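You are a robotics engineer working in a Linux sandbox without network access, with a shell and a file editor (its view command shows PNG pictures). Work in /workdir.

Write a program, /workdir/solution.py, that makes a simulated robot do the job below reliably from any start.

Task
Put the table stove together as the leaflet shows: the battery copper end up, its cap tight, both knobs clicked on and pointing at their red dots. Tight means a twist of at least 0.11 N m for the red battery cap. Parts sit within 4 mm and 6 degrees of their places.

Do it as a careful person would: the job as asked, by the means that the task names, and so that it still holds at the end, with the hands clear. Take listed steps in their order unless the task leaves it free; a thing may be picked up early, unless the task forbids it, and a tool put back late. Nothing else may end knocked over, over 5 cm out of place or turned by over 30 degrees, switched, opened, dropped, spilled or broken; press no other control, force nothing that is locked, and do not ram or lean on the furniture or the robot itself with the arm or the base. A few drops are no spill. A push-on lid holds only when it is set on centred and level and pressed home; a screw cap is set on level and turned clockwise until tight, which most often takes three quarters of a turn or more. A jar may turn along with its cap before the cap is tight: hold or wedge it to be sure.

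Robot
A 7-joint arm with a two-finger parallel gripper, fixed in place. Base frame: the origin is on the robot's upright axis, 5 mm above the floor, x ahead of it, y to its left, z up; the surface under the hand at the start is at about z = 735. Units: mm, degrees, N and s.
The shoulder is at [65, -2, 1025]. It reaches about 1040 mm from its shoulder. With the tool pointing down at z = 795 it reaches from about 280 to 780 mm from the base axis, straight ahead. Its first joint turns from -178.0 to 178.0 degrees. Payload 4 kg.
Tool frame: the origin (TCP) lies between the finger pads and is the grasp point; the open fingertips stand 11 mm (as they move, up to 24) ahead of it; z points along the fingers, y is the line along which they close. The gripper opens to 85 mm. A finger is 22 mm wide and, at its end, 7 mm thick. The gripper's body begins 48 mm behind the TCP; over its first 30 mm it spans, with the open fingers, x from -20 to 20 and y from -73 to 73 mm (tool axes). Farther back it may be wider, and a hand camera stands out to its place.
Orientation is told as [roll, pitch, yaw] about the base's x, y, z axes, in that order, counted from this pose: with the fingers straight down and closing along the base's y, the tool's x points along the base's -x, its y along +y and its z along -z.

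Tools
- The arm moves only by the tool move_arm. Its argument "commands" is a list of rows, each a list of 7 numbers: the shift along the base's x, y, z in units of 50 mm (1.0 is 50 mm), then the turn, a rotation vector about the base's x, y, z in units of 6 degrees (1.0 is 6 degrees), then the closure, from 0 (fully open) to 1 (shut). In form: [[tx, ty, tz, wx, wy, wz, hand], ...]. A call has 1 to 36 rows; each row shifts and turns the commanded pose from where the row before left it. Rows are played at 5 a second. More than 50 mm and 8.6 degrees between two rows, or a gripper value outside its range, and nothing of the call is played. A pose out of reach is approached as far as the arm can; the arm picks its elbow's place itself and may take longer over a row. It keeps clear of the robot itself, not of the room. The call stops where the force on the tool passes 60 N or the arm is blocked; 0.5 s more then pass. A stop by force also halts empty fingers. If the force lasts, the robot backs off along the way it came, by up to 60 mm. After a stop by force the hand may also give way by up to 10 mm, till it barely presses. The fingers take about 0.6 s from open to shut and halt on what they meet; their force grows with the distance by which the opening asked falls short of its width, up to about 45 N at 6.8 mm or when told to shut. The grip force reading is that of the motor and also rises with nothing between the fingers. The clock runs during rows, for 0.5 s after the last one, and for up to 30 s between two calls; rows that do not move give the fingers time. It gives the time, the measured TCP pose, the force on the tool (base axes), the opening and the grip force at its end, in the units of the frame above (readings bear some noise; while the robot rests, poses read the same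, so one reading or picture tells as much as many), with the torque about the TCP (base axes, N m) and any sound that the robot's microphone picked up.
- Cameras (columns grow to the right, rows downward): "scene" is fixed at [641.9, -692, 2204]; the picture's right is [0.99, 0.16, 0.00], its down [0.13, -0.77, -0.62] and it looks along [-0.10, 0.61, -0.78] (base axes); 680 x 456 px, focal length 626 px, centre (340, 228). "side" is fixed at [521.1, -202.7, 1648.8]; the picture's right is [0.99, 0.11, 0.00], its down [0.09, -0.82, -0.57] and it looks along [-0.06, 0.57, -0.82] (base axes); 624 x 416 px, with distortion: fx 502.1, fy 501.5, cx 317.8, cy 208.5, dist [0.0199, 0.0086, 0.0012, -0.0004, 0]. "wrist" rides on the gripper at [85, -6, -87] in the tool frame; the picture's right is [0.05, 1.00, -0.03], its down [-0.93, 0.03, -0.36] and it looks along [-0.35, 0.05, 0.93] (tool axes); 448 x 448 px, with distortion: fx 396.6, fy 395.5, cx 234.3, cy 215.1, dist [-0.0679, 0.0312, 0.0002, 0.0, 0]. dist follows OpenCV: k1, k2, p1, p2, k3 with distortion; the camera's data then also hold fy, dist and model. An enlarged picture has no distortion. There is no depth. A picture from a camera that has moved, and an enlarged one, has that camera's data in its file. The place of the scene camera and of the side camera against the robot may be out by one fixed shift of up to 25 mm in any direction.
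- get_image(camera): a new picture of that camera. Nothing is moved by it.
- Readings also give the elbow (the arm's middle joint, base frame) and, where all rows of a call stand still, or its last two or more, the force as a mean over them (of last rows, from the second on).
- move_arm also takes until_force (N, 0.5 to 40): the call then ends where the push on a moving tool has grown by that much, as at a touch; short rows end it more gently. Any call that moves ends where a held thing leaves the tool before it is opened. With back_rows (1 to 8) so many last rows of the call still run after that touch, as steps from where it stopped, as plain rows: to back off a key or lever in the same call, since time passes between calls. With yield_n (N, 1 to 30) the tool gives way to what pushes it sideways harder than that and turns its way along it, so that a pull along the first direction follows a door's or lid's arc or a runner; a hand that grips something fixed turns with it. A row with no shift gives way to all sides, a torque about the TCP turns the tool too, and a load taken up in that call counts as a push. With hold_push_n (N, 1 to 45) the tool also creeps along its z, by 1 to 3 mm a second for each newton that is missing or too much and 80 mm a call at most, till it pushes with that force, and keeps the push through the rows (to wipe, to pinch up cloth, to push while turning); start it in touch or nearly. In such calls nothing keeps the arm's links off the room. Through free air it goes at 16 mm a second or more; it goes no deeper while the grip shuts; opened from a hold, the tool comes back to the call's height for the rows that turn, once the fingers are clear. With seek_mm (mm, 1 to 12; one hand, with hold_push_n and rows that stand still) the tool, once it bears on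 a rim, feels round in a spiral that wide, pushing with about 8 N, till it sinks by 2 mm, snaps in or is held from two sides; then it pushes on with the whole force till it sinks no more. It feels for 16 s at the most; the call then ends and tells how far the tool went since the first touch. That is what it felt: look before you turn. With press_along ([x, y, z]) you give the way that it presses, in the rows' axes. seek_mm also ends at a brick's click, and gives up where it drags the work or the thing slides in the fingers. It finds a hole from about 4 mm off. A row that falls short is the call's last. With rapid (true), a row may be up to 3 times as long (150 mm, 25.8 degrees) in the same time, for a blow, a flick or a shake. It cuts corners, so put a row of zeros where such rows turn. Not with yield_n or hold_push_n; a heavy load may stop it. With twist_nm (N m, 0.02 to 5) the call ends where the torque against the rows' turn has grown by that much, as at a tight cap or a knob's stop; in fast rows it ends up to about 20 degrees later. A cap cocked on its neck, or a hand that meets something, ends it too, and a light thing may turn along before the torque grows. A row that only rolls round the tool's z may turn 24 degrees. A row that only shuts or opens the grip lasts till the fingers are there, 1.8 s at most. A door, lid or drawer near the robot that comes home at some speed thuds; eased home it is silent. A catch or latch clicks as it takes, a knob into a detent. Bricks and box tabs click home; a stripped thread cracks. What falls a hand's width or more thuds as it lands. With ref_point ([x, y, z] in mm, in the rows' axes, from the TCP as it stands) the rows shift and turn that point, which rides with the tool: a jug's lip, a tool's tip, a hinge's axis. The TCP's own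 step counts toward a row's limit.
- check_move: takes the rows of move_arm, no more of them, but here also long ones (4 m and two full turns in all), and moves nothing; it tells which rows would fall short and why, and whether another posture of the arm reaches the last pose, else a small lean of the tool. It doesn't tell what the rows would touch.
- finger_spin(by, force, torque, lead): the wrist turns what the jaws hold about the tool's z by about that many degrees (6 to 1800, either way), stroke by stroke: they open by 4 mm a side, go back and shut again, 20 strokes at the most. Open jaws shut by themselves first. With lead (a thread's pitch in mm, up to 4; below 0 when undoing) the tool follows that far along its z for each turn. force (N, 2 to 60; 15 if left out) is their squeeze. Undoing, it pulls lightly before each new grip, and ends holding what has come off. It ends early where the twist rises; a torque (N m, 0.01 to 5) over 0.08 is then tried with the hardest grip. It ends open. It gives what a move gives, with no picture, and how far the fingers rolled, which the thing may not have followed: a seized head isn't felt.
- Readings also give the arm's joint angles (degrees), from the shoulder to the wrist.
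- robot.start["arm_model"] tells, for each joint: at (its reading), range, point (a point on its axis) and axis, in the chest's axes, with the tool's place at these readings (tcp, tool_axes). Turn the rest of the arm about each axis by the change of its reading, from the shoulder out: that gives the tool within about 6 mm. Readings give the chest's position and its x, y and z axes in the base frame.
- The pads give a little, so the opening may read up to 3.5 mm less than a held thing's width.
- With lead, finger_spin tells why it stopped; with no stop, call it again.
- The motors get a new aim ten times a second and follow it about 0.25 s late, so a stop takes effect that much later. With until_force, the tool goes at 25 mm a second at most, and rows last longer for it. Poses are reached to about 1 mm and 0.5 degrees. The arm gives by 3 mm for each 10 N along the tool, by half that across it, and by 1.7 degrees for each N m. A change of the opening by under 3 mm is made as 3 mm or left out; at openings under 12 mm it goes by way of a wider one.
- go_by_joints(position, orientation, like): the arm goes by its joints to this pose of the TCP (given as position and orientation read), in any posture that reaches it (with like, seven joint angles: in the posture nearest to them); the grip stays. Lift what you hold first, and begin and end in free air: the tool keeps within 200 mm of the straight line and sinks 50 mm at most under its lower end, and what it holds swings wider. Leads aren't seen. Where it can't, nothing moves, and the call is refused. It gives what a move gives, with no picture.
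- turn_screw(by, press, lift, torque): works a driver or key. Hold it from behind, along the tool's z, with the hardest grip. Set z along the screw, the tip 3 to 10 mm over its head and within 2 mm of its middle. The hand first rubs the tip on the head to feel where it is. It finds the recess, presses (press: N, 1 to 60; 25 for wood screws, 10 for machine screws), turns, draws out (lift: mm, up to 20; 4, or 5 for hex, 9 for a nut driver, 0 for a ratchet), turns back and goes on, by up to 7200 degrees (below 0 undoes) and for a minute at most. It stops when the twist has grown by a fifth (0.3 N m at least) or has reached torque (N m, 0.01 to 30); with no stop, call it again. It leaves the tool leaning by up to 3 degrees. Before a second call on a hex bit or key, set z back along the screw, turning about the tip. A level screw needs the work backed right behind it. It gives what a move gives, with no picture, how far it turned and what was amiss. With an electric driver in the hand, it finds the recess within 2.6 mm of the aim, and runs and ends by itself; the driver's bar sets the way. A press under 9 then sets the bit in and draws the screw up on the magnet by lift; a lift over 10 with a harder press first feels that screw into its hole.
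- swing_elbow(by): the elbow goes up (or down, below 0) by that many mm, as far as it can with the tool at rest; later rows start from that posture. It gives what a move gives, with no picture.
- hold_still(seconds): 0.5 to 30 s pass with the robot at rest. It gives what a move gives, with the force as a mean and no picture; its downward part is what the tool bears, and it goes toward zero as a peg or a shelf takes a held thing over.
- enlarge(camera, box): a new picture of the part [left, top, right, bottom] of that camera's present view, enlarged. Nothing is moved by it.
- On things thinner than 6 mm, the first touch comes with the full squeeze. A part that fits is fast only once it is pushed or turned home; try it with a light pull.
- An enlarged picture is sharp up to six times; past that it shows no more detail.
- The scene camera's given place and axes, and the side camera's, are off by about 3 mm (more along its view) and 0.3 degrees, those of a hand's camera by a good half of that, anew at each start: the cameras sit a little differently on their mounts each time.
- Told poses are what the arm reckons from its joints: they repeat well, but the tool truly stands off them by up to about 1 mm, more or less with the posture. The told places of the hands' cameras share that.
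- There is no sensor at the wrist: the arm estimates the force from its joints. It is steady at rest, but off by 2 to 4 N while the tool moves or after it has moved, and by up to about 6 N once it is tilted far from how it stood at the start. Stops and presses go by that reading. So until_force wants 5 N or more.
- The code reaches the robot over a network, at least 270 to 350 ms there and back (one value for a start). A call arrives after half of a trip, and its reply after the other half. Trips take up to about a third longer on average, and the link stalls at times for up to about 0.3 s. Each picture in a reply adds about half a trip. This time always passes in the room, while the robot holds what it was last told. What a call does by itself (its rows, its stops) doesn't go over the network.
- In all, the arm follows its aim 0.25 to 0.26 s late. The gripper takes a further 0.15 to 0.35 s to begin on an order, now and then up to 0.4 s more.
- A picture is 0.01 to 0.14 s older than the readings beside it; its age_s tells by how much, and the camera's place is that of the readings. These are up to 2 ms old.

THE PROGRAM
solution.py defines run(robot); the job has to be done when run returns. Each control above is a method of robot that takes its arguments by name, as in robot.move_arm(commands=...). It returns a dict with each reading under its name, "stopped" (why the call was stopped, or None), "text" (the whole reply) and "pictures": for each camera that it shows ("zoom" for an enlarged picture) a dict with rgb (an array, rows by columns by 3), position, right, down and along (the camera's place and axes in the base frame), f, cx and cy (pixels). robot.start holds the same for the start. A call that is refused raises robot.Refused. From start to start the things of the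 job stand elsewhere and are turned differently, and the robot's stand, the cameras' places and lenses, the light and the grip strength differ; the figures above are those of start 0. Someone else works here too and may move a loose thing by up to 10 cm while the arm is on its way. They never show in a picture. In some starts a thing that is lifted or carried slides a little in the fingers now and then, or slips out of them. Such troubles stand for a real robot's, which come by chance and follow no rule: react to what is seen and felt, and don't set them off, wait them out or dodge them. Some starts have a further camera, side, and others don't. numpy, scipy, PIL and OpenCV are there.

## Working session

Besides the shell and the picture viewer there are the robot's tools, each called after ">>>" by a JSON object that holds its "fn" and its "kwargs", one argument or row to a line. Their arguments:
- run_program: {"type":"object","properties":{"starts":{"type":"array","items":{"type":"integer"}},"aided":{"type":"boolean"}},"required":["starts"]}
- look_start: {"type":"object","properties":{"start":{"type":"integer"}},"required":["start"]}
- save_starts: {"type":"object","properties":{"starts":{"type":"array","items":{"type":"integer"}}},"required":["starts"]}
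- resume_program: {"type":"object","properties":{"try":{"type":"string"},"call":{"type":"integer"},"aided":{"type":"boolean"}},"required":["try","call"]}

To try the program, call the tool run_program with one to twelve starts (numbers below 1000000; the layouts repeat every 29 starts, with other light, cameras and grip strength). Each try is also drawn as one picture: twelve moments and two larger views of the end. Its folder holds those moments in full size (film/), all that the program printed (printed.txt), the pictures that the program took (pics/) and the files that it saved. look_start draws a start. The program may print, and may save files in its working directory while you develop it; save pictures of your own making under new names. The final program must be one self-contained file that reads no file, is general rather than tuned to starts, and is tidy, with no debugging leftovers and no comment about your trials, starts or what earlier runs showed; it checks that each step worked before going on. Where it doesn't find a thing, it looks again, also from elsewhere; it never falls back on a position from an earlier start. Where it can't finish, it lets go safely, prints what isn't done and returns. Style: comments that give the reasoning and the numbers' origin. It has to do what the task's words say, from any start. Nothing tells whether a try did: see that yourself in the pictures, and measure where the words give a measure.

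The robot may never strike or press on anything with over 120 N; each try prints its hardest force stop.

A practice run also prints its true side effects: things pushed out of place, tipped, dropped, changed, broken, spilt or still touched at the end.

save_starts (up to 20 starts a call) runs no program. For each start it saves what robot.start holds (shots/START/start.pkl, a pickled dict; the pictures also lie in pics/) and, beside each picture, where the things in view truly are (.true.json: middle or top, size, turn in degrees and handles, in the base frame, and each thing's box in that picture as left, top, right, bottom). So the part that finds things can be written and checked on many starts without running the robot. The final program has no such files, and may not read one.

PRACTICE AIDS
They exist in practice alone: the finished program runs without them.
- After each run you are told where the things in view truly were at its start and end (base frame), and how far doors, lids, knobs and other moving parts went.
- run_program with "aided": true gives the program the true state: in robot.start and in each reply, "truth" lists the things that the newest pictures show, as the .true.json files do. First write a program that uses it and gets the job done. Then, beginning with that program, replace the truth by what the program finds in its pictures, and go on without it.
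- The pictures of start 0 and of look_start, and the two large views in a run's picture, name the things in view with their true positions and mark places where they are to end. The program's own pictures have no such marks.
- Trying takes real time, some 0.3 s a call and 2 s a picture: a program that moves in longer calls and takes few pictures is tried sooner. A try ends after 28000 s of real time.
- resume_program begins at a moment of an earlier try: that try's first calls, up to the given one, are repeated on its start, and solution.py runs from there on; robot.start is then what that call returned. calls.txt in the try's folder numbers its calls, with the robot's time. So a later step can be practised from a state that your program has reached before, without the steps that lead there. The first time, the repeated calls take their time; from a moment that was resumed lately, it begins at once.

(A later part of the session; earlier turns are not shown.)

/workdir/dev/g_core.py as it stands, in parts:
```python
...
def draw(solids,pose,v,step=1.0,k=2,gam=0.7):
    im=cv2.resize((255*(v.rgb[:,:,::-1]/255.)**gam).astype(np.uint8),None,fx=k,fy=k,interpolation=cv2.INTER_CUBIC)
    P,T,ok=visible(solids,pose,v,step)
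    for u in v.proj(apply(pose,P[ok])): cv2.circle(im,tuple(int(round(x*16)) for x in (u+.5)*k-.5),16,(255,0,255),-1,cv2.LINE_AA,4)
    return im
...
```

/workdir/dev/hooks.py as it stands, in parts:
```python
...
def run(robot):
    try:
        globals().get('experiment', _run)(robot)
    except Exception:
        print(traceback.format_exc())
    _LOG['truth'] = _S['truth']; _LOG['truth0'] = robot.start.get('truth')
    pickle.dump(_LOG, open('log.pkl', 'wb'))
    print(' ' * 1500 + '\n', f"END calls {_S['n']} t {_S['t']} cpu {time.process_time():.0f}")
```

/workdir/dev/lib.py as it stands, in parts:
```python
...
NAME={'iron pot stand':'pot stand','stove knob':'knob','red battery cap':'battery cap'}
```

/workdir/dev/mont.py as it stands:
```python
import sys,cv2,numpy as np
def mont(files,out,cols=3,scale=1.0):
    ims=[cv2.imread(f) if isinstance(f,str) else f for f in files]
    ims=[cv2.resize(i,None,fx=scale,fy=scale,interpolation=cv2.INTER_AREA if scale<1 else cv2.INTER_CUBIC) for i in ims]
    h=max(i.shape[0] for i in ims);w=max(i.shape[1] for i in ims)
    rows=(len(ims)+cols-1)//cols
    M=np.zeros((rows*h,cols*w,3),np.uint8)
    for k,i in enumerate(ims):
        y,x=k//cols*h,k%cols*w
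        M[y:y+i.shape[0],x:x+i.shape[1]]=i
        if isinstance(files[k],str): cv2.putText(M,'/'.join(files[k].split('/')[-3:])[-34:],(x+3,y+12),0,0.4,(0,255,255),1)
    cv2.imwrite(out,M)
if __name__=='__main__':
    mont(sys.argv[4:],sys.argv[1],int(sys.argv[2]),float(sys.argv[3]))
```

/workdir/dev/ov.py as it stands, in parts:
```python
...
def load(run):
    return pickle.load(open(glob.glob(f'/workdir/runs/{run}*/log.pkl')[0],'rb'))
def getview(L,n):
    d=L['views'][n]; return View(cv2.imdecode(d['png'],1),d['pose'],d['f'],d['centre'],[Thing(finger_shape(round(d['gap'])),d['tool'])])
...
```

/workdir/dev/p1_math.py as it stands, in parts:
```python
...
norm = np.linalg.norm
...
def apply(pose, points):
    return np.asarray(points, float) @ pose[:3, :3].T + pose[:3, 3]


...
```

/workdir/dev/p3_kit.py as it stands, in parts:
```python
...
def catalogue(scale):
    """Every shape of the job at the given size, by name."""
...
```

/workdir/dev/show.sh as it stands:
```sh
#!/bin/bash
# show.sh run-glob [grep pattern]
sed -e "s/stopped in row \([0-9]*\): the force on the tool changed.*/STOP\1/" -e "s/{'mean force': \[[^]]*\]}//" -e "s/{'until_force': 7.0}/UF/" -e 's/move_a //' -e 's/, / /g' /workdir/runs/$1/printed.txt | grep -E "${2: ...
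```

```bash
cd /workdir/dev && cat ov.py fake.py ed.py; sed -i "s/' ' \* 1500/' ' * 2700/" hooks.py; ./show.sh 014_start4 . 200 | head -70
```

```text
# ov.py run views... -> /tmp/ov.png   (overlay of last fit per shape; suffix r = raw)
from lib import *
def load(run):
    return pickle.load(open(glob.glob(f'/workdir/runs/{run}*/log.pkl')[0],'rb'))
def getview(L,n):
    d=L['views'][n]; return View(cv2.imdecode(d['png'],1),d['pose'],d['f'],d['centre'],[Thing(finger_shape(round(d['gap'])),d['tool'])])
def getfits(L,n):
    c1=catalogue(1.); out={}
    for f in L['fits']:
        if f['view']==n and (f['tag']!='search' or f['name'] not in out): out[f['name']]=Thing(catalogue(f['h']/c1[f['name']].height)[f['name']],f['pose'],f['q'])
    return list(out.values())
if __name__=='__main__':
    L=load(sys.argv[1]); ims=[]
    for a in sys.argv[2:]:
        n=int(a.rstrip('r')); v=getview(L,n); im=draw(v,[] if a[-1]=='r' else getfits(L,n),k=1 if len(sys.argv)>4 or v.size[0]>500 else 1.5)
        cv2.putText(im,a,(5,18),0,.6,(0,255,0),2); ims.append(im)
    mont(ims,'/tmp/ov.png',min(3,len(ims)) if len(ims)!=4 else 2,1)
# offline smoke test of planner on truth
from lib import *
def table_from_truth(s):
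    class R: pass
    r=R(); r.start=pickle.load(open(f'/workdir/shots/{s}/start.pkl','rb'))
    d=json.load(open(f'/workdir/shots/{s}/pics/000_scene.true.json')); T=d if isinstance(d,list) else d.get('things',d)
    F=Fitter(r); t=F.table; st=T[0]; t.scale=st['size'][0]/306; t.kit=catalogue(t.scale); t.level=st['foot_top_z'][0]
    t.stove=shift([*st['centre'][:2],t.level+59.5*t.scale])@turn(Z*st['yaw'])
    for x in T[1:]:
        n=NAME.get(x['name'],x['name'])
        if n in t.kit: t.loose.append(Thing(t.kit[n],shift(x['centre'])@turn(Z*x['yaw'])@shift(-t.kit[n].middle),.8))
    return F
if __name__=='__main__':
  for s in map(int,sys.argv[1:]):
    F=table_from_truth(s); t=F.table; out=[]; t0=time.time()
    for seat in STEPS:
        c=[p for p in t.loose if p.shape.name==seat.name]
        if not c: out.append('-'); t.fitted.append(seat); continue
        part=min(c,key=lambda p:norm(p.middle-t.at(seat).middle))
        v=t.vantages([part.middle],270)[0]
        r=F.plan(part,seat)
        out.append(seat.name.split()[-1]+(' NONE' if r is None else ' %.1f %.0f/%.0f'%(r[0].cost,180-tilt_of(part.pose@r[0].tool),180-tilt_of(r[1]@r[0].tool)))+('' if t.awkwardness(v)<9 else ' NOVIEW'))
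        t.loose.remove(part); t.fitted.append(seat)
    print(s,' | '.join(out),'%.0fs'%(time.time()-t0))
def rep(f,*pairs):
    s=open('/workdir/dev/'+f).read()
    for a,b in zip(pairs[::2],pairs[1::2]):
        assert s.count(a)==1,(f,s.count(a),a)
        s=s.replace(a,b)
    open('/workdir/dev/'+f,'w').write(s)
> do drip bowl #0
   #1 5.8 n25  p[645.3 -85.8 1163.6] o[-3.4 29.3 168.9] F[0.6 0.1 -0.5] T[-0.14 0.22 0.16] g85.2/0.0 j[ 8 62  3]  
   #6 11.0 n11  p[609.2 219.4 1164.2] o[-3.6 29.1 -161.6] F[-0.7 1.2 1.7] T[-0.28 -0.22 0.01] g85.2/0.2 j[-4 62 -1]  
   #11 16.1 n11  p[425.6 463.9 1164.1] o[-3.4 29.1 -131.6] F[1.0 -1.1 0.9] T[0.05 0.06 0.19] g85.2/0.2 j[-16  62  -5]  
   #16 21.3 n11  p[145.4 585.6 1164.1] o[-3.6 28.8 -101.2] F[-0.6 1.5 0.5] T[-0.21 0.01 0.13] g85.2/0.0 j[-28  63  -8]  
> find_stove  #20
drip bowl: the stove wasn't found
> recover #20
   #21 27.5 n7  p[-9.7 587.7 1163.4] o[-3.1 29.3 -86.1] F[1.2 0.8 0.3] T[0.02 0.22 0.34] g85.2/0.0 j[-32  63 -11]  
   #22 29.5 swing_ n0 {'by': 300} p[-9.5 587.6 1163.6] o[-3.1 29.4 -86.1] F[-0.1 -0.7 0.4] T[0.13 -0.03 0.2] g85.2/0.0 j[-4 62 -1]  {'out of reach approached as far as the arm can': 'row 1'}
   #27 34.8 n11  p[293.6 542.9 1163.3] o[-3.7 29.0 -116.4] F[0.4 1.3 0.0] T[-0.27 0.19 0.26] g85.2/0.0 j[ 8 62  3]  
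   #32 39.9 n11  p[534.7 354.4 1164.3] o[-3.7 29.4 -146.8] F[0.7 -0.8 0.3] T[0.06 0.24 0.33] g85.2/0.1 j[17 62  5]  
   #37 44.9 n11  p[647.5 69.8 1163.8] o[-3.5 28.9 -176.0] F[-0.4 0.5 0.8] T[-0.2 0.08 0.13] g85.2/0.1 j[29 64 10]  
> find_stove  #41
  stove [446.6 293.5 788.4] 121.4 1.8s
> measure_stove #41
   #42 52.3 n13  p[464.1 231.1 881.5] o[0.2 0.0 -135.2] F[0.0 -0.1 1.1] T[0.04 -0.05 0.32] g85.2/0.0 j[16 52 24]  
  v8 search boss q0.81 s1.00 c1.0 at[460.2 216.  801.4] tilt 0.1  
   #44 55.1 n7  p[387.1 357.3 881.8] o[0.3 0.0 -135.2] F[0.1 0.0 2.4] T[-0.03 -0.03 0.16] g85.2/0.0 j[15 54  6]  
  v9 search boss q0.78 s1.00 c1.0 at[385.9 341.5 801.3] tilt 0.2  
   #46 57.8 n6  p[451.5 448.9 876.8] o[-0.2 -0.1 -134.7] F[1.2 0.8 0.6] T[-0.07 0.29 0.26] g85.2/0.1 j[15 67  4]  
  v8 measure_stove boss q0.82 s1.00 c1.0 at[460.2 216.  801.4] tilt 0.0 d[-0. -0. -0.] [ 0. -0. -0.] 
  v9 measure_stove boss q0.78 s1.00 c1.0 at[385.9 341.5 801.3] tilt 0.0 d[-0.  0. -0.] [-0. -0.  0.] 
  v10 measure_stove well q0.08 s1.00 c0.6 at[446.5 435.6 800.2] tilt 0.0 d[-1.4  2.2  6. ] [ 0. -0.  0.] 
  v8 measure_stove boss q0.82 s1.00 c1.0 at[460.6 216.5 802.4] tilt 0.0 d[0.4 0.4 1.1] [ 0. -0.  0.] 
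  v9 measure_stove boss q0.78 s1.00 c1.0 at[386.3 341.9 802.3] tilt 0.0 d[0.3 0.5 1.1] [-0. -0. -0.] 
  v10 measure_stove well q0.09 s1.00 c0.5 at[445.2 433.7 801.9] tilt 0.0 d[-1.3 -1.9  1.8] [-0. -0.  0.] 
  v8 measure_stove boss q0.82 s1.00 c1.0 at[461.2 217.3 804.2] tilt 0.0 d[0.7 0.8 2. ] [ 0. -0. -0.] 
  v9 measure_stove boss q0.78 s1.00 c1.0 at[386.9 342.8 804.2] tilt 0.0 d[0.6 0.8 2. ] [-0. -0.  0.] 
  v10 measure_stove well q0.09 s1.00 c0.5 at[445.4 432.9 801.1] tilt 0.0 d[ 0.2 -0.9 -0.7] [ 0. -0. -0.] 
  stove [446.9 294.9 793.9] 122.1 scale 0.9810 level 735.6 [{'name': 'table stove' 'centre': [398.0 263.0 773.0] 'size': [300.0 221.0 79.0] 'yaw': -59.0 'tilt': 0 'foot_top_z': [734.0 813.0]}]
> list_parts  #47
  14 parts 15.2s [('small burner lid' [554.0 69.0 757.0] 0.96 11) ('drip bowl' [184.0 610.0 754.0] 0.93 1) ('small flame ring' [630.0 68.0 747.0] 0.93 5) ('large flame ring' [354.0 493.0 748.0] 0.92 1
   #48 78.3 n18  p[724.1 -72.7 906.6] o[-0.1 0.1 -180.0] F[0.5 0.8 0.2] T[-0.06 0.09 0.13] g85.2/0.1 j[24 85 14]  
  v11 search drip bowl q0.73 s1.00 c1.0 at[673.8 -84.2 752.2] tilt 0.6  err[3.8 0.8 2.2] truetilt 0
  v11 search drip bowl q0.23 s0.93 c1.0 at[ 543.6 -147.9  766.9] tilt 30.1  err[-126.4  -62.9   16.9] truetilt 0
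  v12 search drip bowl q0.84 s1.00 c1.0 at[673.9 -84.1 752.5] tilt 0.2  err[3.9 0.9 2.5] truetilt 0
  v12 search drip bowl q0.35 s1.00 c1.0 at[676.9 -83.8 745.6] tilt 171.5  err[ 6.9  1.2 -4.4] truetilt 0
  v12 inspect drip bowl q0.84 s1.00 c1.0 at[673.9 -84.1 752.5] tilt 0.2 d[0.1 0.1 0.3] [-0.4 -0.7 -0. ] err[3.9 0.9 2.5] truetilt 0
> plan  #50
  plan 0.5s ('cost 0.81' 'width 3.5' 'lean pick 23 drop 22' array([-13.9 -51.9  30.3]))
   #51 83.8 n7  p[655.4 -151.9 817.0] o[-22.4 0.0 164.9] F[0.6 1.3 -0.1] T[-0.26 0.03 0.14] g15.6/0.0 j[16 71 28]  
  v13 pick drip bowl q0.90 s0.91 c1.0 at[673.4 -85.9 752.5] tilt 0.1 d[-0.2 -1.8  0.6] [ 0.1 -0.1 -0. ] err[ 3.4 -0.9  2.5] truetilt 0
   #53 87.1 n3 UF p[659.0 -137.3 774.7] o[-22.3 -0.1 165.0] F[0.2 -1.0 1.9] T[-0.22 -0.06 0.35] g15.6/0.1 j[15 66 30]  
   #54 88.5 n1  p[659.0 -137.3 774.7] o[-22.2 0.0 165.0] F[0.1 -0.7 1.8] T[-0.25 -0.08 0.34] g4.3/36.7 j[15 66 30]  
   #55 90.2 n1 {'until_force': 14.0} p[659.1 -136.9 795.2] o[-22.2 0.0 164.9] F[0.8 1.5 -0.9] T[-0.2 0.3 0.09] g4.3/37.0 j[15 68 28]  
   #56 93.9 n14  p[450.8 165.5 879.2] o[-22.9 -0.1 167.3] F[-0.5 0.2 -0.9] T[-0.12 0.03 0.11] g4.3/36.6 j[ 8 39 14]  
  v14 after drip bowl q0.59 s0.61 c1.0 at[465.2 217.5 859.3] tilt 1.6 d[ 2.6 -0.5  3.1] [0.4 1.3 0.6] err[ 3.2 -1.5  2.3] truetilt 2
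  v14 line_up boss q0.42 s0.27 c1.0 at[460.6 217.  804.2] tilt 0.0 d[-1.2 -1.5  0.1] [-0.  0. -0.] 
   #58 96.9 n2 {'until_force': 14.0} p[446.0 167.0 844.5] o[-22.3 1.5 166.8] F[0.4 0.3 0.7] T[-0.25 0.07 0.27] g4.3/36.6 j[ 6 31 22]  
  v15 after drip bowl q0.70 s0.63 c1.0 at[462.4 217.9 823.1] tilt 0.2 d[ 1.1 -0.7 -1. ] [ 0.1 -0.2 -0.1] err[ 3.4 -2.1  2.1] truetilt 1
  v15 line_up boss q0.15 s0.47 c0.8 at[461.  216.5 804. ] tilt 0.0 d[-0.7 -1.9 -0.2] [-0.  0. -0.] 
   #60 98.7 n2 {'until_force': 14.0} p[445.2 167.5 837.6] o[-22.2 1.5 166.2] F[0.0 0.3 0.9] T[-0.17 -0.04 0.18] g4.3/35.9 j[ 5 30 23]  
drip bowl: the boss isn't where it was
> recover #60
   #61 99.8 n1  p[445.2 167.6 837.5] o[-22.2 1.5 166.3] F[0.1 0.5 0.9] T[-0.19 -0.05 0.18] g4.3/36.2 j[ 5 30 23]  
   #62 101.2 n3  p[444.5 167.8 882.6] o[-22.2 1.5 166.3] F[0.2 1.0 -0.5] T[-0.11 -0.03 0.02] g4.3/36.5 j[10 36 13]  
> set_aside  #62
   #63 107.3 n26  p[705.3 -42.2 810.9] o[-23.4 -17.2 -38.0] F[0.6 -0.5 -0.4] T[0.24 0.37 0.07] g4.3/36.8 j[  2  74 120]  
   #64 111.6 n18 UF p[704.7 -41.7 780.7] o[-23.5 -17.2 -37.4] F[0.1 0.4 1.9] T[0.01 0.26 0.07] g4.8/36.8 j[  2  71 119] STOP17
   #65 113.1 n1  p[704.6 -41.8 779.3] o[-23.3 -17.6 -37.4] F[0.2 1.3 1.9] T[0.02 0.15 0.07] g16.1/0.1 j[  2  70 118]  
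   #66 114.5 n2  p[705.4 -19.7 819.7] o[-23.0 -17.2 -37.6] F[-1.7 -0.1 1.1] T[0.09 -0.21 0.27] g16.1/0.1 j[  1  76 119]  
   #67 120.5 n26  p[603.6 -233.3 1164.6] o[-3.8 29.2 153.4] F[-1.5 1.7 0.4] T[-0.3 -0.14 0.03] g16.1/0.0 j[29 64  9]  
   #72 125.8 n11  p[647.9 69.4 1163.9] o[-3.3 28.8 -176.0] F[-0.2 0.4 0.0] T[-0.09 -0.01 0.08] g16.1/0.2 j[15 63  5]  
   #77 130.8 n11  p[534.4 354.1 1165.1] o[-3.4 29.2 -146.4] F[-0.5 -0.3 2.2] T[-0.03 -0.02 0.09] g16.1/0.0 j[ 5 62  1]  
   #82 136.0 n11  p[293.6 543.5 1164.5] o[-3.7 29.0 -116.5] F[-0.7 0.1 0.1] T[-0.08 -0.12 0.09] g16.1/0.0 j[-9 62 -2]  
> find_stove  #86
drip bowl: the stove wasn't found
> recover #86
   #87 141.0 n1  p[293.5 543.6 1164.5] o[-3.7 29.0 -116.5] F[-0.8 0.1 0.0] T[-0.07 -0.12 0.11] g19.9/0.0 j[-9 62 -2]  
```

```bash
cd /workdir/dev && export OMP_NUM_THREADS=1 OPENBLAS_NUM_THREADS=1; cat lib.py; python3 ov.py 014_start4 1r 2r
```

```text
import glob,pickle,sys,time,json
sys.path.insert(0,'/workdir/dev')
from mont import mont
for _f in sorted(glob.glob('/workdir/dev/p[0-9]_*.py')): exec(compile(open(_f).read(),_f,'exec'))
np.set_printoptions(precision=2,suppress=True,linewidth=200)
def mkview(p,hand=()): return View(p['rgb'],camera_pose(p),p['f'],(p['cx']-.5,p['cy']-.5),hand)
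def draw(v,things,k=2,gam=.6,step=None,blockers=(),label=True):
    im=cv2.resize((255*(v.rgb[:,:,::-1]/255.)**gam).astype(np.uint8),None,fx=k,fy=k,interpolation=cv2.INTER_CUBIC)
    for t in things:
        P=apply(t.pose,t.shape.edges(apply(inverse(t.pose),v.eye),step or 5*v.depth(t.middle)/v.f/k*1.5)[0]); P=P[v.shows(P,blockers)]
        for u in v.project(P): cv2.circle(im,tuple(int(round(x*16)) for x in (u+.5)*k-.5),14,(255,0,255),-1,cv2.LINE_AA,4)
        if label: cv2.putText(im,'%s %.2f'%(t.shape.name[:1]+t.shape.name.split()[-1],t.quality),tuple(int(x) for x in np.clip(v.project(t.middle)*k,15,v.size*k-15)),0,.5,(0,255,255),1)
    return im
def stitch(tiles,hand=()):
    f=tiles[0]['f']; lo=np.min([-np.array([t['cx'],t['cy']])/t['f'] for t in tiles],0); hi=np.max([(448-np.array([t['cx'],t['cy']]))/t['f'] for t in tiles],0)
    size=((hi-lo)*f).astype(int); c=-lo*f-.5; out=np.zeros((size[1],size[0],3),np.uint8)
    for t in tiles:
        k=f/t['f']; M=np.array([[k,0,c[0]-k*(t['cx']-.5)],[0,k,c[1]-k*(t['cy']-.5)]])
        cv2.warpAffine(t['rgb'],M,tuple(size),out,cv2.INTER_LINEAR,cv2.BORDER_TRANSPARENT)
    return View(out,camera_pose(tiles[-1]),f,c,hand)
NAME={'iron pot stand':'pot stand','stove knob':'knob','red battery cap':'battery cap'}
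```

View /tmp/ov.png

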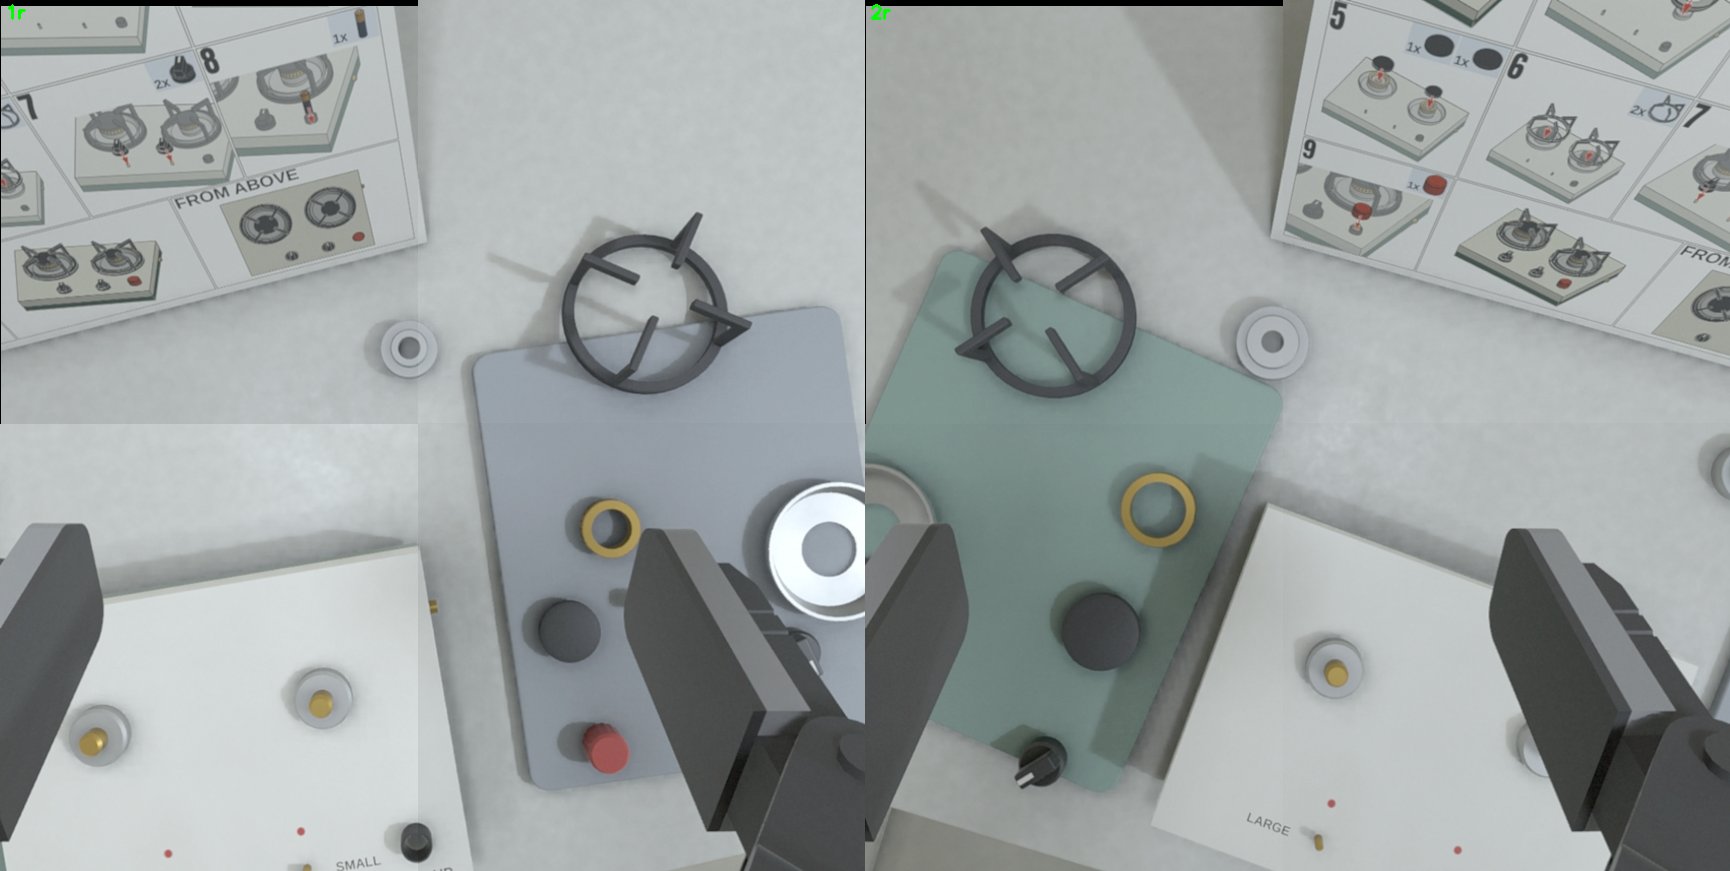

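```bash
cd /workdir/dev && for s in 3 5; do ./show.sh 014_start$s . 190 | awk '/> do battery #/{f=1} f{print; n++} n>34{exit}'; done
```

```text
> do battery #458
   #459 800.5 n11  p[486.0 7.0 932.3] o[0.1 -0.1 164.8] F[-0.4 1.4 0.7] T[-0.25 -0.06 -0.01] g23.0/0.1 j[  8  57 -13]  
  v129 search battery q0.71 s1.00 c0.8 at[464.4   6.4 763.3] tilt 0.5  err[ 2.4  0.4 -2.7] truetilt 0
  v129 search battery q0.93 s0.14 c0.9 at[410.7  83.9 766.5] tilt 15.6  err[-51.3  77.9   0.5] truetilt 0
  v130 search battery q0.86 s1.00 c1.0 at[467.5   5.8 771.3] tilt 0.1  err[ 5.5 -0.2  5.3] truetilt 0
  v130 search battery q0.30 s0.83 c0.8 at[452.6  25.1 739.6] tilt 81.6  err[ -9.4  19.1 -26.4] truetilt 0
  v130 inspect battery q0.85 s1.00 c1.0 at[467.5   5.8 771.2] tilt 0.1 d[ 3.1 -0.7  7.9] [ 0.2  0.6 -0. ] err[ 5.5 -0.2  5.2] truetilt 0
> plan  #461
  plan 6.4s ('cost 0.00' 'width 13.2' 'lean pick 0 drop 0' array([ 0.  -0.  60.3]))
   #462 810.4 n6  p[466.3 6.5 850.3] o[0.1 0.0 150.1] F[-0.4 1.5 0.1] T[-0.07 -0.02 -0.11] g26.1/0.0 j[ 10  42 -24]  
  v131 pick battery q0.90 s1.00 c0.9 at[466.6   4.1 771.1] tilt 0.3 d[-0.1 -1.9  2.2] [0.2 0.1 0. ] err[ 4.6 -1.9  5.1] truetilt 0
   #464 813.9 n3 UF p[465.8 4.6 805.2] o[0.1 0.0 150.1] F[0.1 0.4 1.0] T[0.1 -0.16 0.03] g26.1/0.1 j[  9  34 -22]  
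   #465 815.5 n1  p[466.0 4.7 805.5] o[0.1 0.0 150.1] F[0.1 0.5 1.2] T[0.11 -0.16 0.02] g12.9/41.0 j[  9  34 -22]  
   #466 817.2 n1 {'until_force': 14.0} p[466.4 4.9 825.6] o[0.0 0.1 150.1] F[0.2 1.0 -0.1] T[0.09 -0.02 -0.15] g12.9/40.7 j[  9  37 -23]  
   #467 820.3 n11  p[388.0 192.3 911.4] o[-0.2 -0.2 -175.7] F[0.7 1.2 0.7] T[0.03 0.12 -0.12] g12.9/40.6 j[ -2  50 -26]  
  v132 after battery q0.72 s0.82 c0.8 at[388.6 192.5 877. ] tilt 0.6 d[0.8 0.  1.9] [-0.3  0.4  0. ] err[4.6 1.5 5. ] truetilt 1
  v132 line_up well q0.71 s1.00 c1.0 at[389.6 189.2 800.5] tilt 0.0 d[ 1.3 -3.8 -0.2] [0. 0. 0.] 
   #469 823.2 n2 {'until_force': 14.0} p[388.8 188.3 879.4] o[-0.1 0.7 -175.7] F[-0.2 1.0 0.6] T[-0.15 0.06 -0.06] g12.9/40.9 j[ -2  43 -27]  
  v133 after battery q0.68 s0.90 c0.6 at[390.1 188.8 845.2] tilt 0.6 d[0.1 0.3 0.2] [-0.2 -0.2 -0. ] err[5.1 0.8 5.2] truetilt 1
  v133 line_up well q0.68 s0.81 c1.0 at[389.6 189.  800.6] tilt 0.0 d[ 0.  -0.1  0.1] [ 0. -0. -0.] 
   #471 825.5 n2 {'until_force': 14.0} p[388.4 188.8 869.6] o[-0.1 0.2 -175.7] F[0.5 0.2 -0.3] T[-0.08 0.14 0.09] g12.9/40.5 j[ -2  42 -26]  
   #472 831.5 n27 UF p[389.0 188.2 826.9] o[-0.6 0.3 -175.7] F[0.4 1.6 0.1] T[-0.28 -0.07 -0.17] g12.9/40.6 j[ -2  34 -26] STOP26
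   #473 832.9 n1  p[389.2 188.3 826.9] o[-0.6 0.3 -175.7] F[0.4 1.8 -0.3] T[-0.27 -0.07 -0.14] g25.7/0.1 j[ -2  34 -26]  
   #474 834.1 n2  p[388.1 188.1 871.6] o[-0.6 0.3 -175.7] F[1.1 1.5 0.1] T[-0.23 0.18 0.07] g25.7/0.0 j[ -2  42 -26]  
  v134 see_seated battery q0.69 s0.57 c0.8 at[390.9 189.4 792.1] tilt 0.2 d[1.3 0.3 3.1] [ 0.2  0.1 -0. ] err[5.9 1.4 6.1] truetilt 0
battery: the battery doesn't sit in its place
> recover #475
   #476 836.0 n1  p[388.1 188.1 871.7] o[-0.6 0.3 -175.7] F[1.2 1.6 0.1] T[-0.21 0.18 0.04] g29.6/0.1 j[ -2  42 -26]  
   #477 837.2 n2  p[388.4 187.7 917.1] o[-0.7 0.3 -175.7] F[1.2 0.7 0.0] T[-0.14 0.25 -0.1] g29.6/0.1 j[ -2  50 -25]  
   #478 839.1 n5  p[414.0 193.1 965.0] o[0.1 -0.1 -179.8] F[-0.1 0.5 -0.4] T[0.01 -0.06 0.0] g29.6/0.0 j[ -1  61 -29]  
  v135 search battery q0.57 s0.90 c0.4 at[525.1 235.5 770.6] tilt 6.8  err[140.1  47.5 -15.4] truetilt 0
  v135 search battery q0.79 s0.32 c1.0 at[212.2 148.7 748.9] tilt 88.6  err[-172.8  -39.3  -37.1] truetilt 0
  v135 search battery q0.38 s0.21 c0.0 at[302.  250.2 765.8] tilt 173.3  err[-83.   62.2 -20.2] truetilt 0
  v135 search battery q0.76 s1.00 c0.5 at[396.4 189.1 827. ] tilt 24.6  err[11.4  1.1 41. ] truetilt 0
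  v135 search battery q0.52 s1.00 c0.4 at[462.3 265.7 819.7] tilt 24.0  err[77.3 77.7 33.7] truetilt 0
> do battery #310
   #311 566.8 n10  p[585.1 118.3 922.7] o[0.0 -0.1 -165.0] F[0.6 -1.5 0.9] T[0.11 -0.06 -0.04] g23.5/0.1 j[ 9 66  7]  
  v98 search battery q0.82 s1.00 c1.0 at[537.1 117.2 771.8] tilt 0.2  err[-0.9  2.2 -4.2] truetilt 0
  v98 search battery q0.46 s1.00 c0.2 at[533.1  55.5 765.5] tilt 31.1  err[ -4.9 -59.5 -10.5] truetilt 0
  v99 search battery q0.89 s1.00 c1.0 at[540.1 118.  777. ] tilt 0.4  err[2.1 3.  1. ] truetilt 0
  v99 search battery q0.33 s0.82 c0.7 at[510.1 128.6 750.2] tilt 88.7  err[-27.9  13.6 -25.8] truetilt 0
  v99 inspect battery q0.89 s1.00 c1.0 at[540.1 118.  777. ] tilt 0.3 d[3.  0.7 5.2] [-0.1  0.4  0. ] err[2.1 3.  1. ] truetilt 0
> plan  #313
  plan 5.9s ('cost 0.00' 'width 13.7' 'lean pick 0 drop 0' array([-0.  -0.  61.9]))
   #314 576.2 n6  p[538.6 117.7 857.3] o[-0.1 0.1 -149.9] F[1.8 -0.2 0.7] T[0.08 0.2 -0.06] g26.4/0.0 j[ 4 51 19]  
  v100 pick battery q0.93 s1.00 c0.9 at[539.3 118.3 776.9] tilt 0.2 d[0.5 0.6 2.1] [0.  0.2 0. ] err[1.3 3.3 0.9] truetilt 0
   #316 579.5 n3 UF p[538.5 117.3 811.2] o[-0.1 0.0 -149.9] F[1.8 -2.7 0.2] T[0.25 0.15 0.07] g26.4/0.1 j[ 4 44 20]  
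   #317 581.0 n1  p[538.5 117.3 811.2] o[-0.1 0.0 -149.9] F[1.7 -2.7 0.1] T[0.26 0.16 0.09] g14.1/46.4 j[ 4 44 20]  
   #318 582.6 n1 {'until_force': 14.0} p[538.7 117.7 831.9] o[-0.1 0.0 -149.9] F[1.3 -1.6 0.9] T[0.11 0.04 -0.07] g14.1/46.1 j[ 6 47 21]  
   #319 585.7 n11  p[475.7 295.4 918.2] o[0.0 -0.2 -128.6] F[0.8 -1.2 0.2] T[0.14 -0.02 0.02] g13.6/47.1 j[-2 62 15]  
  v101 after battery q0.59 s0.82 c0.6 at[475.3 296.1 883.3] tilt 0.5 d[-0.3  0.8  2.1] [-0.3 -0.1  0. ] err[0.3 2.1 0.3] truetilt 1
  v101 line_up well q0.79 s1.00 c1.0 at[476.7 295.1 807.7] tilt 0.0 d[-0.3 -0.2 -0. ] [-0.  0. -0.] 
   #321 588.6 n2 {'until_force': 14.0} p[478.1 293.7 885.5] o[0.1 0.1 -128.7] F[1.0 -2.6 0.7] T[0.35 0.13 0.02] g13.6/46.6 j[-2 57 15]  
  v102 after battery q0.72 s0.81 c0.5 at[477.8 295.2 850.4] tilt 0.6 d[-0.   0.7 -0.2] [-0.2 -0.2  0. ] err[-0.2  3.2  0.4] truetilt 1
  v102 line_up well q0.71 s0.80 c1.0 at[477.  295.3 807.6] tilt 0.0 d[ 0.2  0.2 -0.1] [ 0.  0. -0.] 
   #323 590.5 n2 {'until_force': 14.0} p[477.3 293.3 878.2] o[-0.6 0.4 -128.3] F[0.8 -2.6 1.0] T[0.34 0.0 0.07] g13.6/47.1 j[-2 56 16]  
   #324 596.4 n28 UF p[477.7 294.2 837.9] o[-0.6 0.4 -128.3] F[1.3 -1.7 0.3] T[0.3 0.04 0.06] g13.6/46.8 j[-2 50 16] STOP26
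   #325 597.9 n1  p[477.7 294.2 837.8] o[-0.6 0.4 -128.3] F[1.5 -1.3 -0.2] T[0.28 0.05 0.04] g26.0/0.0 j[-2 50 16]  
   #326 599.1 n2  p[477.7 293.1 883.2] o[-0.6 0.5 -128.3] F[1.8 -2.4 0.5] T[0.25 0.17 -0.15] g26.0/0.1 j[-2 56 16]  
  v103 see_seated battery q0.79 s0.49 c0.9 at[477.3 295.9 798.8] tilt 0.1 d[0.3 0.6 3.3] [ 0.   0.1 -0. ] err[1.3 3.9 1.8] truetilt 0
battery: the battery doesn't sit in its place
> recover #327
   #328 601.2 n1  p[477.9 293.0 882.5] o[-0.6 0.4 -128.3] F[1.7 -2.2 0.6] T[0.22 0.14 -0.15] g29.9/0.1 j[-2 56 16]  
   #329 602.5 n2  p[477.3 293.1 927.9] o[-0.6 0.5 -128.3] F[0.5 -1.0 0.5] T[0.05 -0.12 -0.11] g29.9/0.0 j[-3 63 16]  
   #330 604.3 n5  p[517.7 322.0 958.8] o[0.3 0.0 -135.0] F[2.9 -1.2 -0.5] T[0.08 0.23 -0.01] g29.9/0.1 j[ 0 74 10]  
  v104 search battery q0.88 s0.17 c1.0 at[392.5  99.3 769.9] tilt 27.9  err[ -83.5 -192.7  -27.1] truetilt 0
  v104 search battery q0.00 s0.00 c1.0 at[355.4  51.7 770.5] tilt 14.0  err[-120.6 -240.3  -26.5] truetilt 0
  v104 search battery q0.00 s0.00 c1.0 at[392.6  72.7 751.6] tilt 90.0  err[ -83.4 -219.3  -45.4] truetilt 0
  v104 search battery q0.00 s0.00 c1.0 at[477.  159.4 769.6] tilt 180.0  err[   1.  -132.6  -27.4] truetilt 0
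  v104 search battery q0.82 s1.00 c1.0 at[479.7 297.7 828.9] tilt 29.7  err[ 3.7  5.7 31.9] truetilt 0
```

```bash
cd /workdir/dev && cat > tr.sh <<'E'
#!/bin/bash
# tr.sh run-number [max lines]: troubles per start
for d in /workdir/runs/$1_*; do echo "== $(basename $d) $(tail -1 $d/printed.txt | tr -s ' ')"; awk '/^   #/{n=$1} /^[A-Za-z]/{print n, $0}' $d/printed.txt | cut -c1-140 | head -${2:-8}; done
E
chmod +x tr.sh; ./tr.sh 014; for s in 2 3 5 6; do ./show.sh 014_start$s "see_seated" 150 | cut -d' ' -f5-; echo; done
```

```text
== 014_start1  END calls 136 t 215.0 cpu 22
#97 large flame ring: the hand can't get at the large flame ring
#102 large flame ring: the hand can't get at the large flame ring
#107 large flame ring: the hand can't get at the large flame ring
#112 large flame ring: the hand can't get at the large flame ring
#117 large flame ring: the hand can't get at the large flame ring
#122 large flame ring: the hand can't get at the large flame ring
#127 large flame ring: the hand can't get at the large flame ring
#132 large flame ring: the hand can't get at the large flame ring
== 014_start2  END calls 350 t 691.2 cpu 50
#138 large burner lid: the large burner lid didn't come up
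#350 The stove is put together.
== 014_start3  END calls 737 t 1190.8 cpu 180
#58 drip bowl: the boss isn't where it was
#80 drip bowl: the stove wasn't found
#102 drip bowl: the stove wasn't found
#176 small burner head: the small burner head didn't come up
#272 pot stand: the arm stopped in row 5: the held thing left the tool; the commanded pose is now the measured one
#323 knob: the spindle isn't where it was
#347 knob: the stove wasn't found
#369 knob: the stove wasn't found
== 014_start4  END calls 198 t 263.2 cpu 34
#16 drip bowl: the stove wasn't found
#60 drip bowl: the boss isn't where it was
#82 drip bowl: the stove wasn't found
#104 drip bowl: the stove wasn't found
#126 drip bowl: the stove wasn't found
#148 drip bowl: the stove wasn't found
#170 drip bowl: the stove wasn't found
#192 drip bowl: the stove wasn't found
== 014_start5  END calls 445 t 782.6 cpu 95
#145 large burner lid: the large flame ring isn't where it was
#252 knob: the knob is no longer where it was
#326 battery: the battery doesn't sit in its place
#333 battery: the battery is no longer where it was
#338 battery: the hand can't get at the battery
#399 battery: the battery wasn't found
#433 battery: the arm stopped in row 22: the force on the tool passed its limit at 63 N (the readings are from after the stop); the commande
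#437 battery: the arm stopped in row 5: the arm was blocked (hand on something outside); the commanded pose is now the measured one
== 014_start6  END calls 354 t 654.8 cpu 42
#354 The stove is put together.
drip bowl q0.89 s0.74 c1.0 at[293.3 573.3 800.4] tilt 0.1 d[-0.5  0.5 -0.7] [-0.1 -0.   0. ] err[-0.7 -1.7 -2.6] truetilt 0
drip bowl q0.89 s0.72 c1.0 at[409.7 474.2 800.6] tilt 0.1 d[ 0.4  0.1 -0.6] [-0.1 -0.   0. ] err[-1.3 -1.8 -2.4] truetilt 0
large burner head q0.96 s0.95 c1.0 at[293.1 573.4 812.2] tilt 0.1 d[ 0.3 -0.5 -0.9] [-0.1 -0.   0. ] err[-1.9 -0.6 -2.8] truetilt 0
small burner head q0.85 s0.97 c1.0 at[409.  474.8 812.1] tilt 0.1 d[ 0.3  0.  -1. ] [ 0.1 -0.1 -0. ] err[-2.  -1.2 -2.9] truetilt 0
large flame ring q0.90 s0.79 c1.0 at[294.9 572.9 822.8] tilt 0.2 d[-0.2  1.  -0.6] [-0.1 -0.1 -0. ] err[-0.1 -2.1 -2.2] truetilt 0
small flame ring q0.93 s0.86 c1.0 at[409.7 474.9 823.1] tilt 0.1 d[ 0.2  1.  -0.3] [ 0.   0.1 -0. ] err[-1.3 -1.1 -1.9] truetilt 0
large burner lid q0.79 s1.00 c1.0 at[294.1 574.4 829.5] tilt 1.1 d[ 0.8  1.2 -0.1] [ 1.  -0.5  0. ] err[-1.9 -1.6 -2.5] truetilt 0
small burner lid q0.68 s1.00 c1.0 at[409.8 476.6 829.3] tilt 1.1 d[ 0.6  1.  -0.2] [ 0.8 -0.8  0. ] err[-2.2 -0.4 -2.7] truetilt 0
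pot stand q0.67 s0.73 c1.0 at[292.3 576.2 821.4] tilt 0.3 d[ 0.2  1.8 -0.8] [-0.1  0.3  0.3] err[-1.7 -0.8 -2.6] truetilt 0
pot stand q0.60 s0.74 c0.9 at[409.4 477.1 821. ] tilt 0.5 d[-0.3  0.5 -1.3] [ 0.3 -0.3  0.4] err[-0.6  0.1 -3. ] truetilt 0
knob q0.86 s1.00 c1.0 at[242.1 467.6 807.3] tilt 0.2 d[-0.1 -0.3  0.9] [-0.2  0.1  0.1] err[-1.9 -0.4 -1.7] truetilt 0
knob q0.85 s1.00 c1.0 at[311.8 408.7 807.1] tilt 0.2 d[0.  0.  0.7] [-0.2  0.1 -0.1] err[-2.2 -0.3 -1.9] truetilt 0
battery q0.81 s0.45 c0.8 at[375.6 365.6 790.1] tilt 0.2 d[0.4 0.3 2.4] [-0.2 -0.1  0. ] err[-1.4  0.6 -0.9] truetilt 0
battery cap q0.79 s1.00 c1.0 at[374.9 364.8 811.3] tilt 0.4 d[0.2 0.2 2.5] [-0.1  0.4  0. ] err[-2.1 -0.2 -2.7] truetilt 0

drip bowl q0.85 s0.82 c1.0 at[359.3 409.2 802. ] tilt 0.3 d[ 0.7  0.  -0.5] [0.3 0.1 0. ] err[-1.7  4.2  4. ] truetilt 0
drip bowl q0.88 s0.81 c1.0 at[449.3 282.1 802.5] tilt 0.1 d[ 0.5 -0.1 -0. ] [ 0.1 -0.   0. ] err[ 5.3 -0.9  4.5] truetilt 0
large burner head q0.73 s0.98 c1.0 at[364.  409.4 813.5] tilt 0.1 d[ 0.4  0.3 -0.6] [ 0.1 -0.  -0. ] err[3.  4.4 4.5] truetilt 0
small burner head q0.80 s0.97 c1.0 at[448.4 285.2 814.3] tilt 0.2 d[0.3 0.5 0.2] [ 0.2 -0.1  0. ] err[4.4 2.2 5.3] truetilt 0
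large flame ring q0.85 s0.91 c1.0 at[365.3 408.1 824.2] tilt 0.6 d[-0.2  0.3  0. ] [ 0.4 -0.5 -0. ] err[4.3 3.1 5.2] truetilt 0
small flame ring q0.84 s0.91 c1.0 at[449.6 284.8 823.9] tilt 0.5 d[ 0.7  0.2 -0.3] [ 0.3 -0.4 -0. ] err[4.6 0.8 4.9] truetilt 0
large burner lid q0.75 s1.00 c1.0 at[365.3 408.7 829.6] tilt 0.9 d[-0.   0.7 -0.5] [-0.2 -0.9  0. ] err[4.3 2.7 3.6] truetilt 0
small burner lid q0.82 s1.00 c1.0 at[450.1 283.7 830. ] tilt 0.7 d[ 0.3 -0.4 -0.1] [-0.1 -0.7 -0. ] err[5.1 0.7 4. ] truetilt 0
pot stand q0.60 s0.77 c1.0 at[362.7 410.4 822.8] tilt 0.5 d[ 0.3  0.6 -0.2] [0.3 0.5 0.2] err[0.7 4.4 4.8] truetilt 0
pot stand q0.63 s0.74 c1.0 at[440.7 284.9 822.5] tilt 0.3 d[-0.1  0.8 -0.6] [-0.2  0.2  0.1] err[-3.3  1.9  4.5] truetilt 0
knob q0.85 s1.00 c1.0 at[290.  321.8 808.4] tilt 0.3 d[-0.1 -0.1  1.3] [0.2 0.1 0.5] err[4.  3.8 4.4] truetilt 0
knob q0.85 s1.00 c1.0 at[340.2 248.1 808.3] tilt 0.3 d[ 0.1 -0.1  1.2] [0.3 0.1 0.1] err[3.2 3.1 4.3] truetilt 0
battery q0.69 s0.57 c0.8 at[390.9 189.4 792.1] tilt 0.2 d[1.3 0.3 3.1] [ 0.2  0.1 -0. ] err[5.9 1.4 6.1] truetilt 0

drip bowl q0.91 s0.83 c1.0 at[383.7 503.7 809. ] tilt 0.1 d[ 0.6  0.7 -0.8] [0.1 0.  0. ] err[-1.3  2.7 -0. ] truetilt 0
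drip bowl q0.89 s0.83 c1.0 at[506.3 408.6 809. ] tilt 0.1 d[-0.4  0.5 -0.7] [ 0.1 -0.  -0. ] err[1.3 2.6 0. ] truetilt 0
large burner head q0.86 s0.98 c0.9 at[386.3 502.6 821.2] tilt 0.1 d[ 0.7  0.  -0.6] [-0.   0.1  0. ] err[1.3 2.6 0.2] truetilt 0
small burner head q0.92 s1.00 c1.0 at[507.1 401.7 820. ] tilt 0.1 d[ 0.4 -0.3 -1.8] [ 0.1 -0.1  0. ] err[ 1.1 -2.3 -1. ] truetilt 0
large flame ring q0.88 s0.89 c1.0 at[388.8 500.8 832.1] tilt 0.3 d[ 0.8  0.4 -0.2] [ 0.3 -0.1 -0. ] err[2.8 0.8 1.1] truetilt 0
small flame ring q0.93 s0.90 c1.0 at[508.8 406.1 831.9] tilt 0.2 d[ 0.   0.9 -0.4] [ 0.1 -0.2 -0. ] err[2.8 1.1 0.9] truetilt 0
large burner lid q0.82 s1.00 c1.0 at[387.2 503.7 837.8] tilt 0.8 d[ 0.1  0.5 -0.1] [-0.  -0.8  0. ] err[ 1.2  2.7 -0.2] truetilt 0
small burner lid q0.87 s1.00 c1.0 at[509.7 406.7 837.9] tilt 0.6 d[0.7 0.7 0. ] [-0.2 -0.6 -0. ] err[ 2.7  1.7 -0.1] truetilt 0
pot stand q0.59 s0.78 c1.0 at[386.5 502.7 831.5] tilt 0.6 d[-0.1 -0.2  1. ] [0.5 0.3 0.2] err[1.5 1.7 1.5] truetilt 0
pot stand q0.67 s0.84 c1.0 at[507.5 408.5 831.8] tilt 0.5 d[0.9 0.7 1.4] [ 0.5  0.1 -0.1] err[1.5 1.5 1.8] truetilt 0
knob q0.84 s1.00 c1.0 at[338.6 393.6 815.3] tilt 0.2 d[ 0.  -0.1  0.9] [-0.   0.2 -0.2] err[0.6 3.6 0.3] truetilt 0
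knob q0.87 s1.00 c1.0 at[411.3 336.7 815.9] tilt 0.1 d[0.3 0.1 1.4] [ 0.1  0.1 -0.3] err[0.3 3.7 0.9] truetilt 0
battery q0.79 s0.49 c0.9 at[477.3 295.9 798.8] tilt 0.1 d[0.3 0.6 3.3] [ 0.   0.1 -0. ] err[1.3 3.9 1.8] truetilt 0

drip bowl q0.86 s0.78 c1.0 at[502.6 285.1 804.3] tilt 0.2 d[-0.2 -0.  -0.2] [-0.1  0.2  0. ] err[ 0.6 -0.9 -3.7] truetilt 0
drip bowl q0.87 s0.77 c1.0 at[642.4 353.3 804.6] tilt 0.1 d[0.3 0.5 0.1] [ 0.   0.1 -0. ] err[-0.6  1.3 -3.4] truetilt 0
large burner head q0.76 s0.97 c1.0 at[501.6 286.  816.1] tilt 0.1 d[-0.1 -0.5 -0.5] [-0.1  0.1  0. ] err[ 0.6  0.  -3.9] truetilt 0
small burner head q0.81 s0.96 c1.0 at[643.5 351.9 816.1] tilt 0.3 d[ 0.5  0.3 -0.6] [-0.1  0.3  0. ] err[ 1.5 -0.1 -3.9] truetilt 0
large flame ring q0.85 s0.81 c1.0 at[501.5 285.7 826.7] tilt 0.2 d[ 0.1 -0.2 -0.5] [-0.   0.2 -0. ] err[-0.5 -0.3 -4.3] truetilt 0
small flame ring q0.89 s0.89 c1.0 at[642.7 351.8 826.5] tilt 0.2 d[ 0.5  0.4 -0.7] [ 0.   0.2 -0. ] err[-0.3 -0.2 -4.5] truetilt 0
large burner lid q0.69 s0.96 c1.0 at[502.2 285.7 832.8] tilt 0.8 d[ 0.6 -0.1 -0.6] [-0.2 -0.8 -0. ] err[ 0.2 -0.3 -5.2] truetilt 0
small burner lid q0.72 s1.00 c1.0 at[643.3 352.1 832.9] tilt 0.9 d[ 0.6  0.2 -0.5] [-0.  -0.9  0. ] err[ 0.3  0.1 -5.1] truetilt 0
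pot stand q0.59 s0.63 c1.0 at[502.2 286.2 825.3] tilt 0.5 d[ 0.8  0.1 -0.7] [ 0.2  0.4 -0.2] err[ 0.2 -0.8 -4.7] truetilt 0
pot stand q0.57 s0.85 c1.0 at[643.7 353.7 825.3] tilt 0.4 d[ 0.7  0.4 -0.7] [ 0.   0.4 -0.1] err[ 0.7  1.7 -4.7] truetilt 0
knob q0.84 s1.00 c1.0 at[577.3 194.6 810.8] tilt 0.2 d[-0.2  0.1  0.9] [-0.2 -0.   0.2] err[-0.7 -0.4 -3.2] truetilt 0
knob q0.83 s1.00 c1.0 at[661.9 233.2 810.6] tilt 0.2 d[ 0.3 -0.   0.8] [-0.2 -0.   0.1] err[-0.1 -0.8 -3.4] truetilt 0
battery q0.76 s0.65 c1.0 at[729.8 273.5 793.6] tilt 0.3 d[1.  0.1 2.8] [-0.3  0.2 -0. ] err[-0.2  0.5 -2.4] truetilt 0
battery cap q0.77 s1.00 c0.9 at[729.1 273.2 815.7] tilt 0.5 d[-0.1 -0.3  3.5] [-0.5  0.2 -0. ] err[ 0.1  0.2 -4.3] truetilt 0
```

```bash
cd /workdir/dev && export OMP_NUM_THREADS=1 OPENBLAS_NUM_THREADS=1; cat > he.py <<'E'
from ov import *
def handeye(L):
    A=[];B=[]
    c1=catalogue(1.)
    for f in L['fits']:
        if f['tag'] not in('pick','see_seated','after') or f['q']<.6 or f['name'] in('battery','pot stand','knob'): continue
        d=L['views'][f['view']]; mid=apply(f['pose'],Z*f['h']/2)
        tr=[x for x in d['truth'] if NAME.get(x['name'],x['name'])==f['name']]
        if not tr: continue
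        x=min(tr,key=lambda x:norm(mid-x['centre'])); e=mid-x['centre']
        if norm(e)<12: A.append(np.c_[d['tool'][:3,:3],np.eye(3)[:,:2]]);B.append(e)
    s=np.linalg.lstsq(np.vstack(A+[np.eye(5)[3:]*.7]),np.r_[np.concatenate(B),0,0],rcond=None)[0]
    return s,len(B)
if __name__=='__main__':
  for r in sys.argv[1:]:
    print(r,*handeye(load(r)))
E
python3 he.py 014_start{1,2,3,5,6}
python3 - <<'E'
import sys; sys.path.insert(0,'/workdir/dev')
from ov import *
ims=[]
for r in ('014_start2','014_start3'):
    L=load(r); v=getview(L,0); im=draw(v,[],k=1,gam=.5)[430:]; ims.append(cv2.resize(im,None,fx=1.5,fy=1.5))
mont(ims,'/tmp/ov.png',1,1)
E
```

```text
014_start1 [-1.17 -2.33  3.71  0.01  0.01] 16
014_start2 [-1.13 -1.2   2.57 -0.57 -0.26] 36
014_start3 [ 4.83 -0.62 -4.44  0.21  0.16] 36
014_start5 [ 2.36 -1.28 -0.16 -0.02  0.36] 35
014_start6 [-0.11 -0.13  4.24 -0.09 -0.17] 36
```

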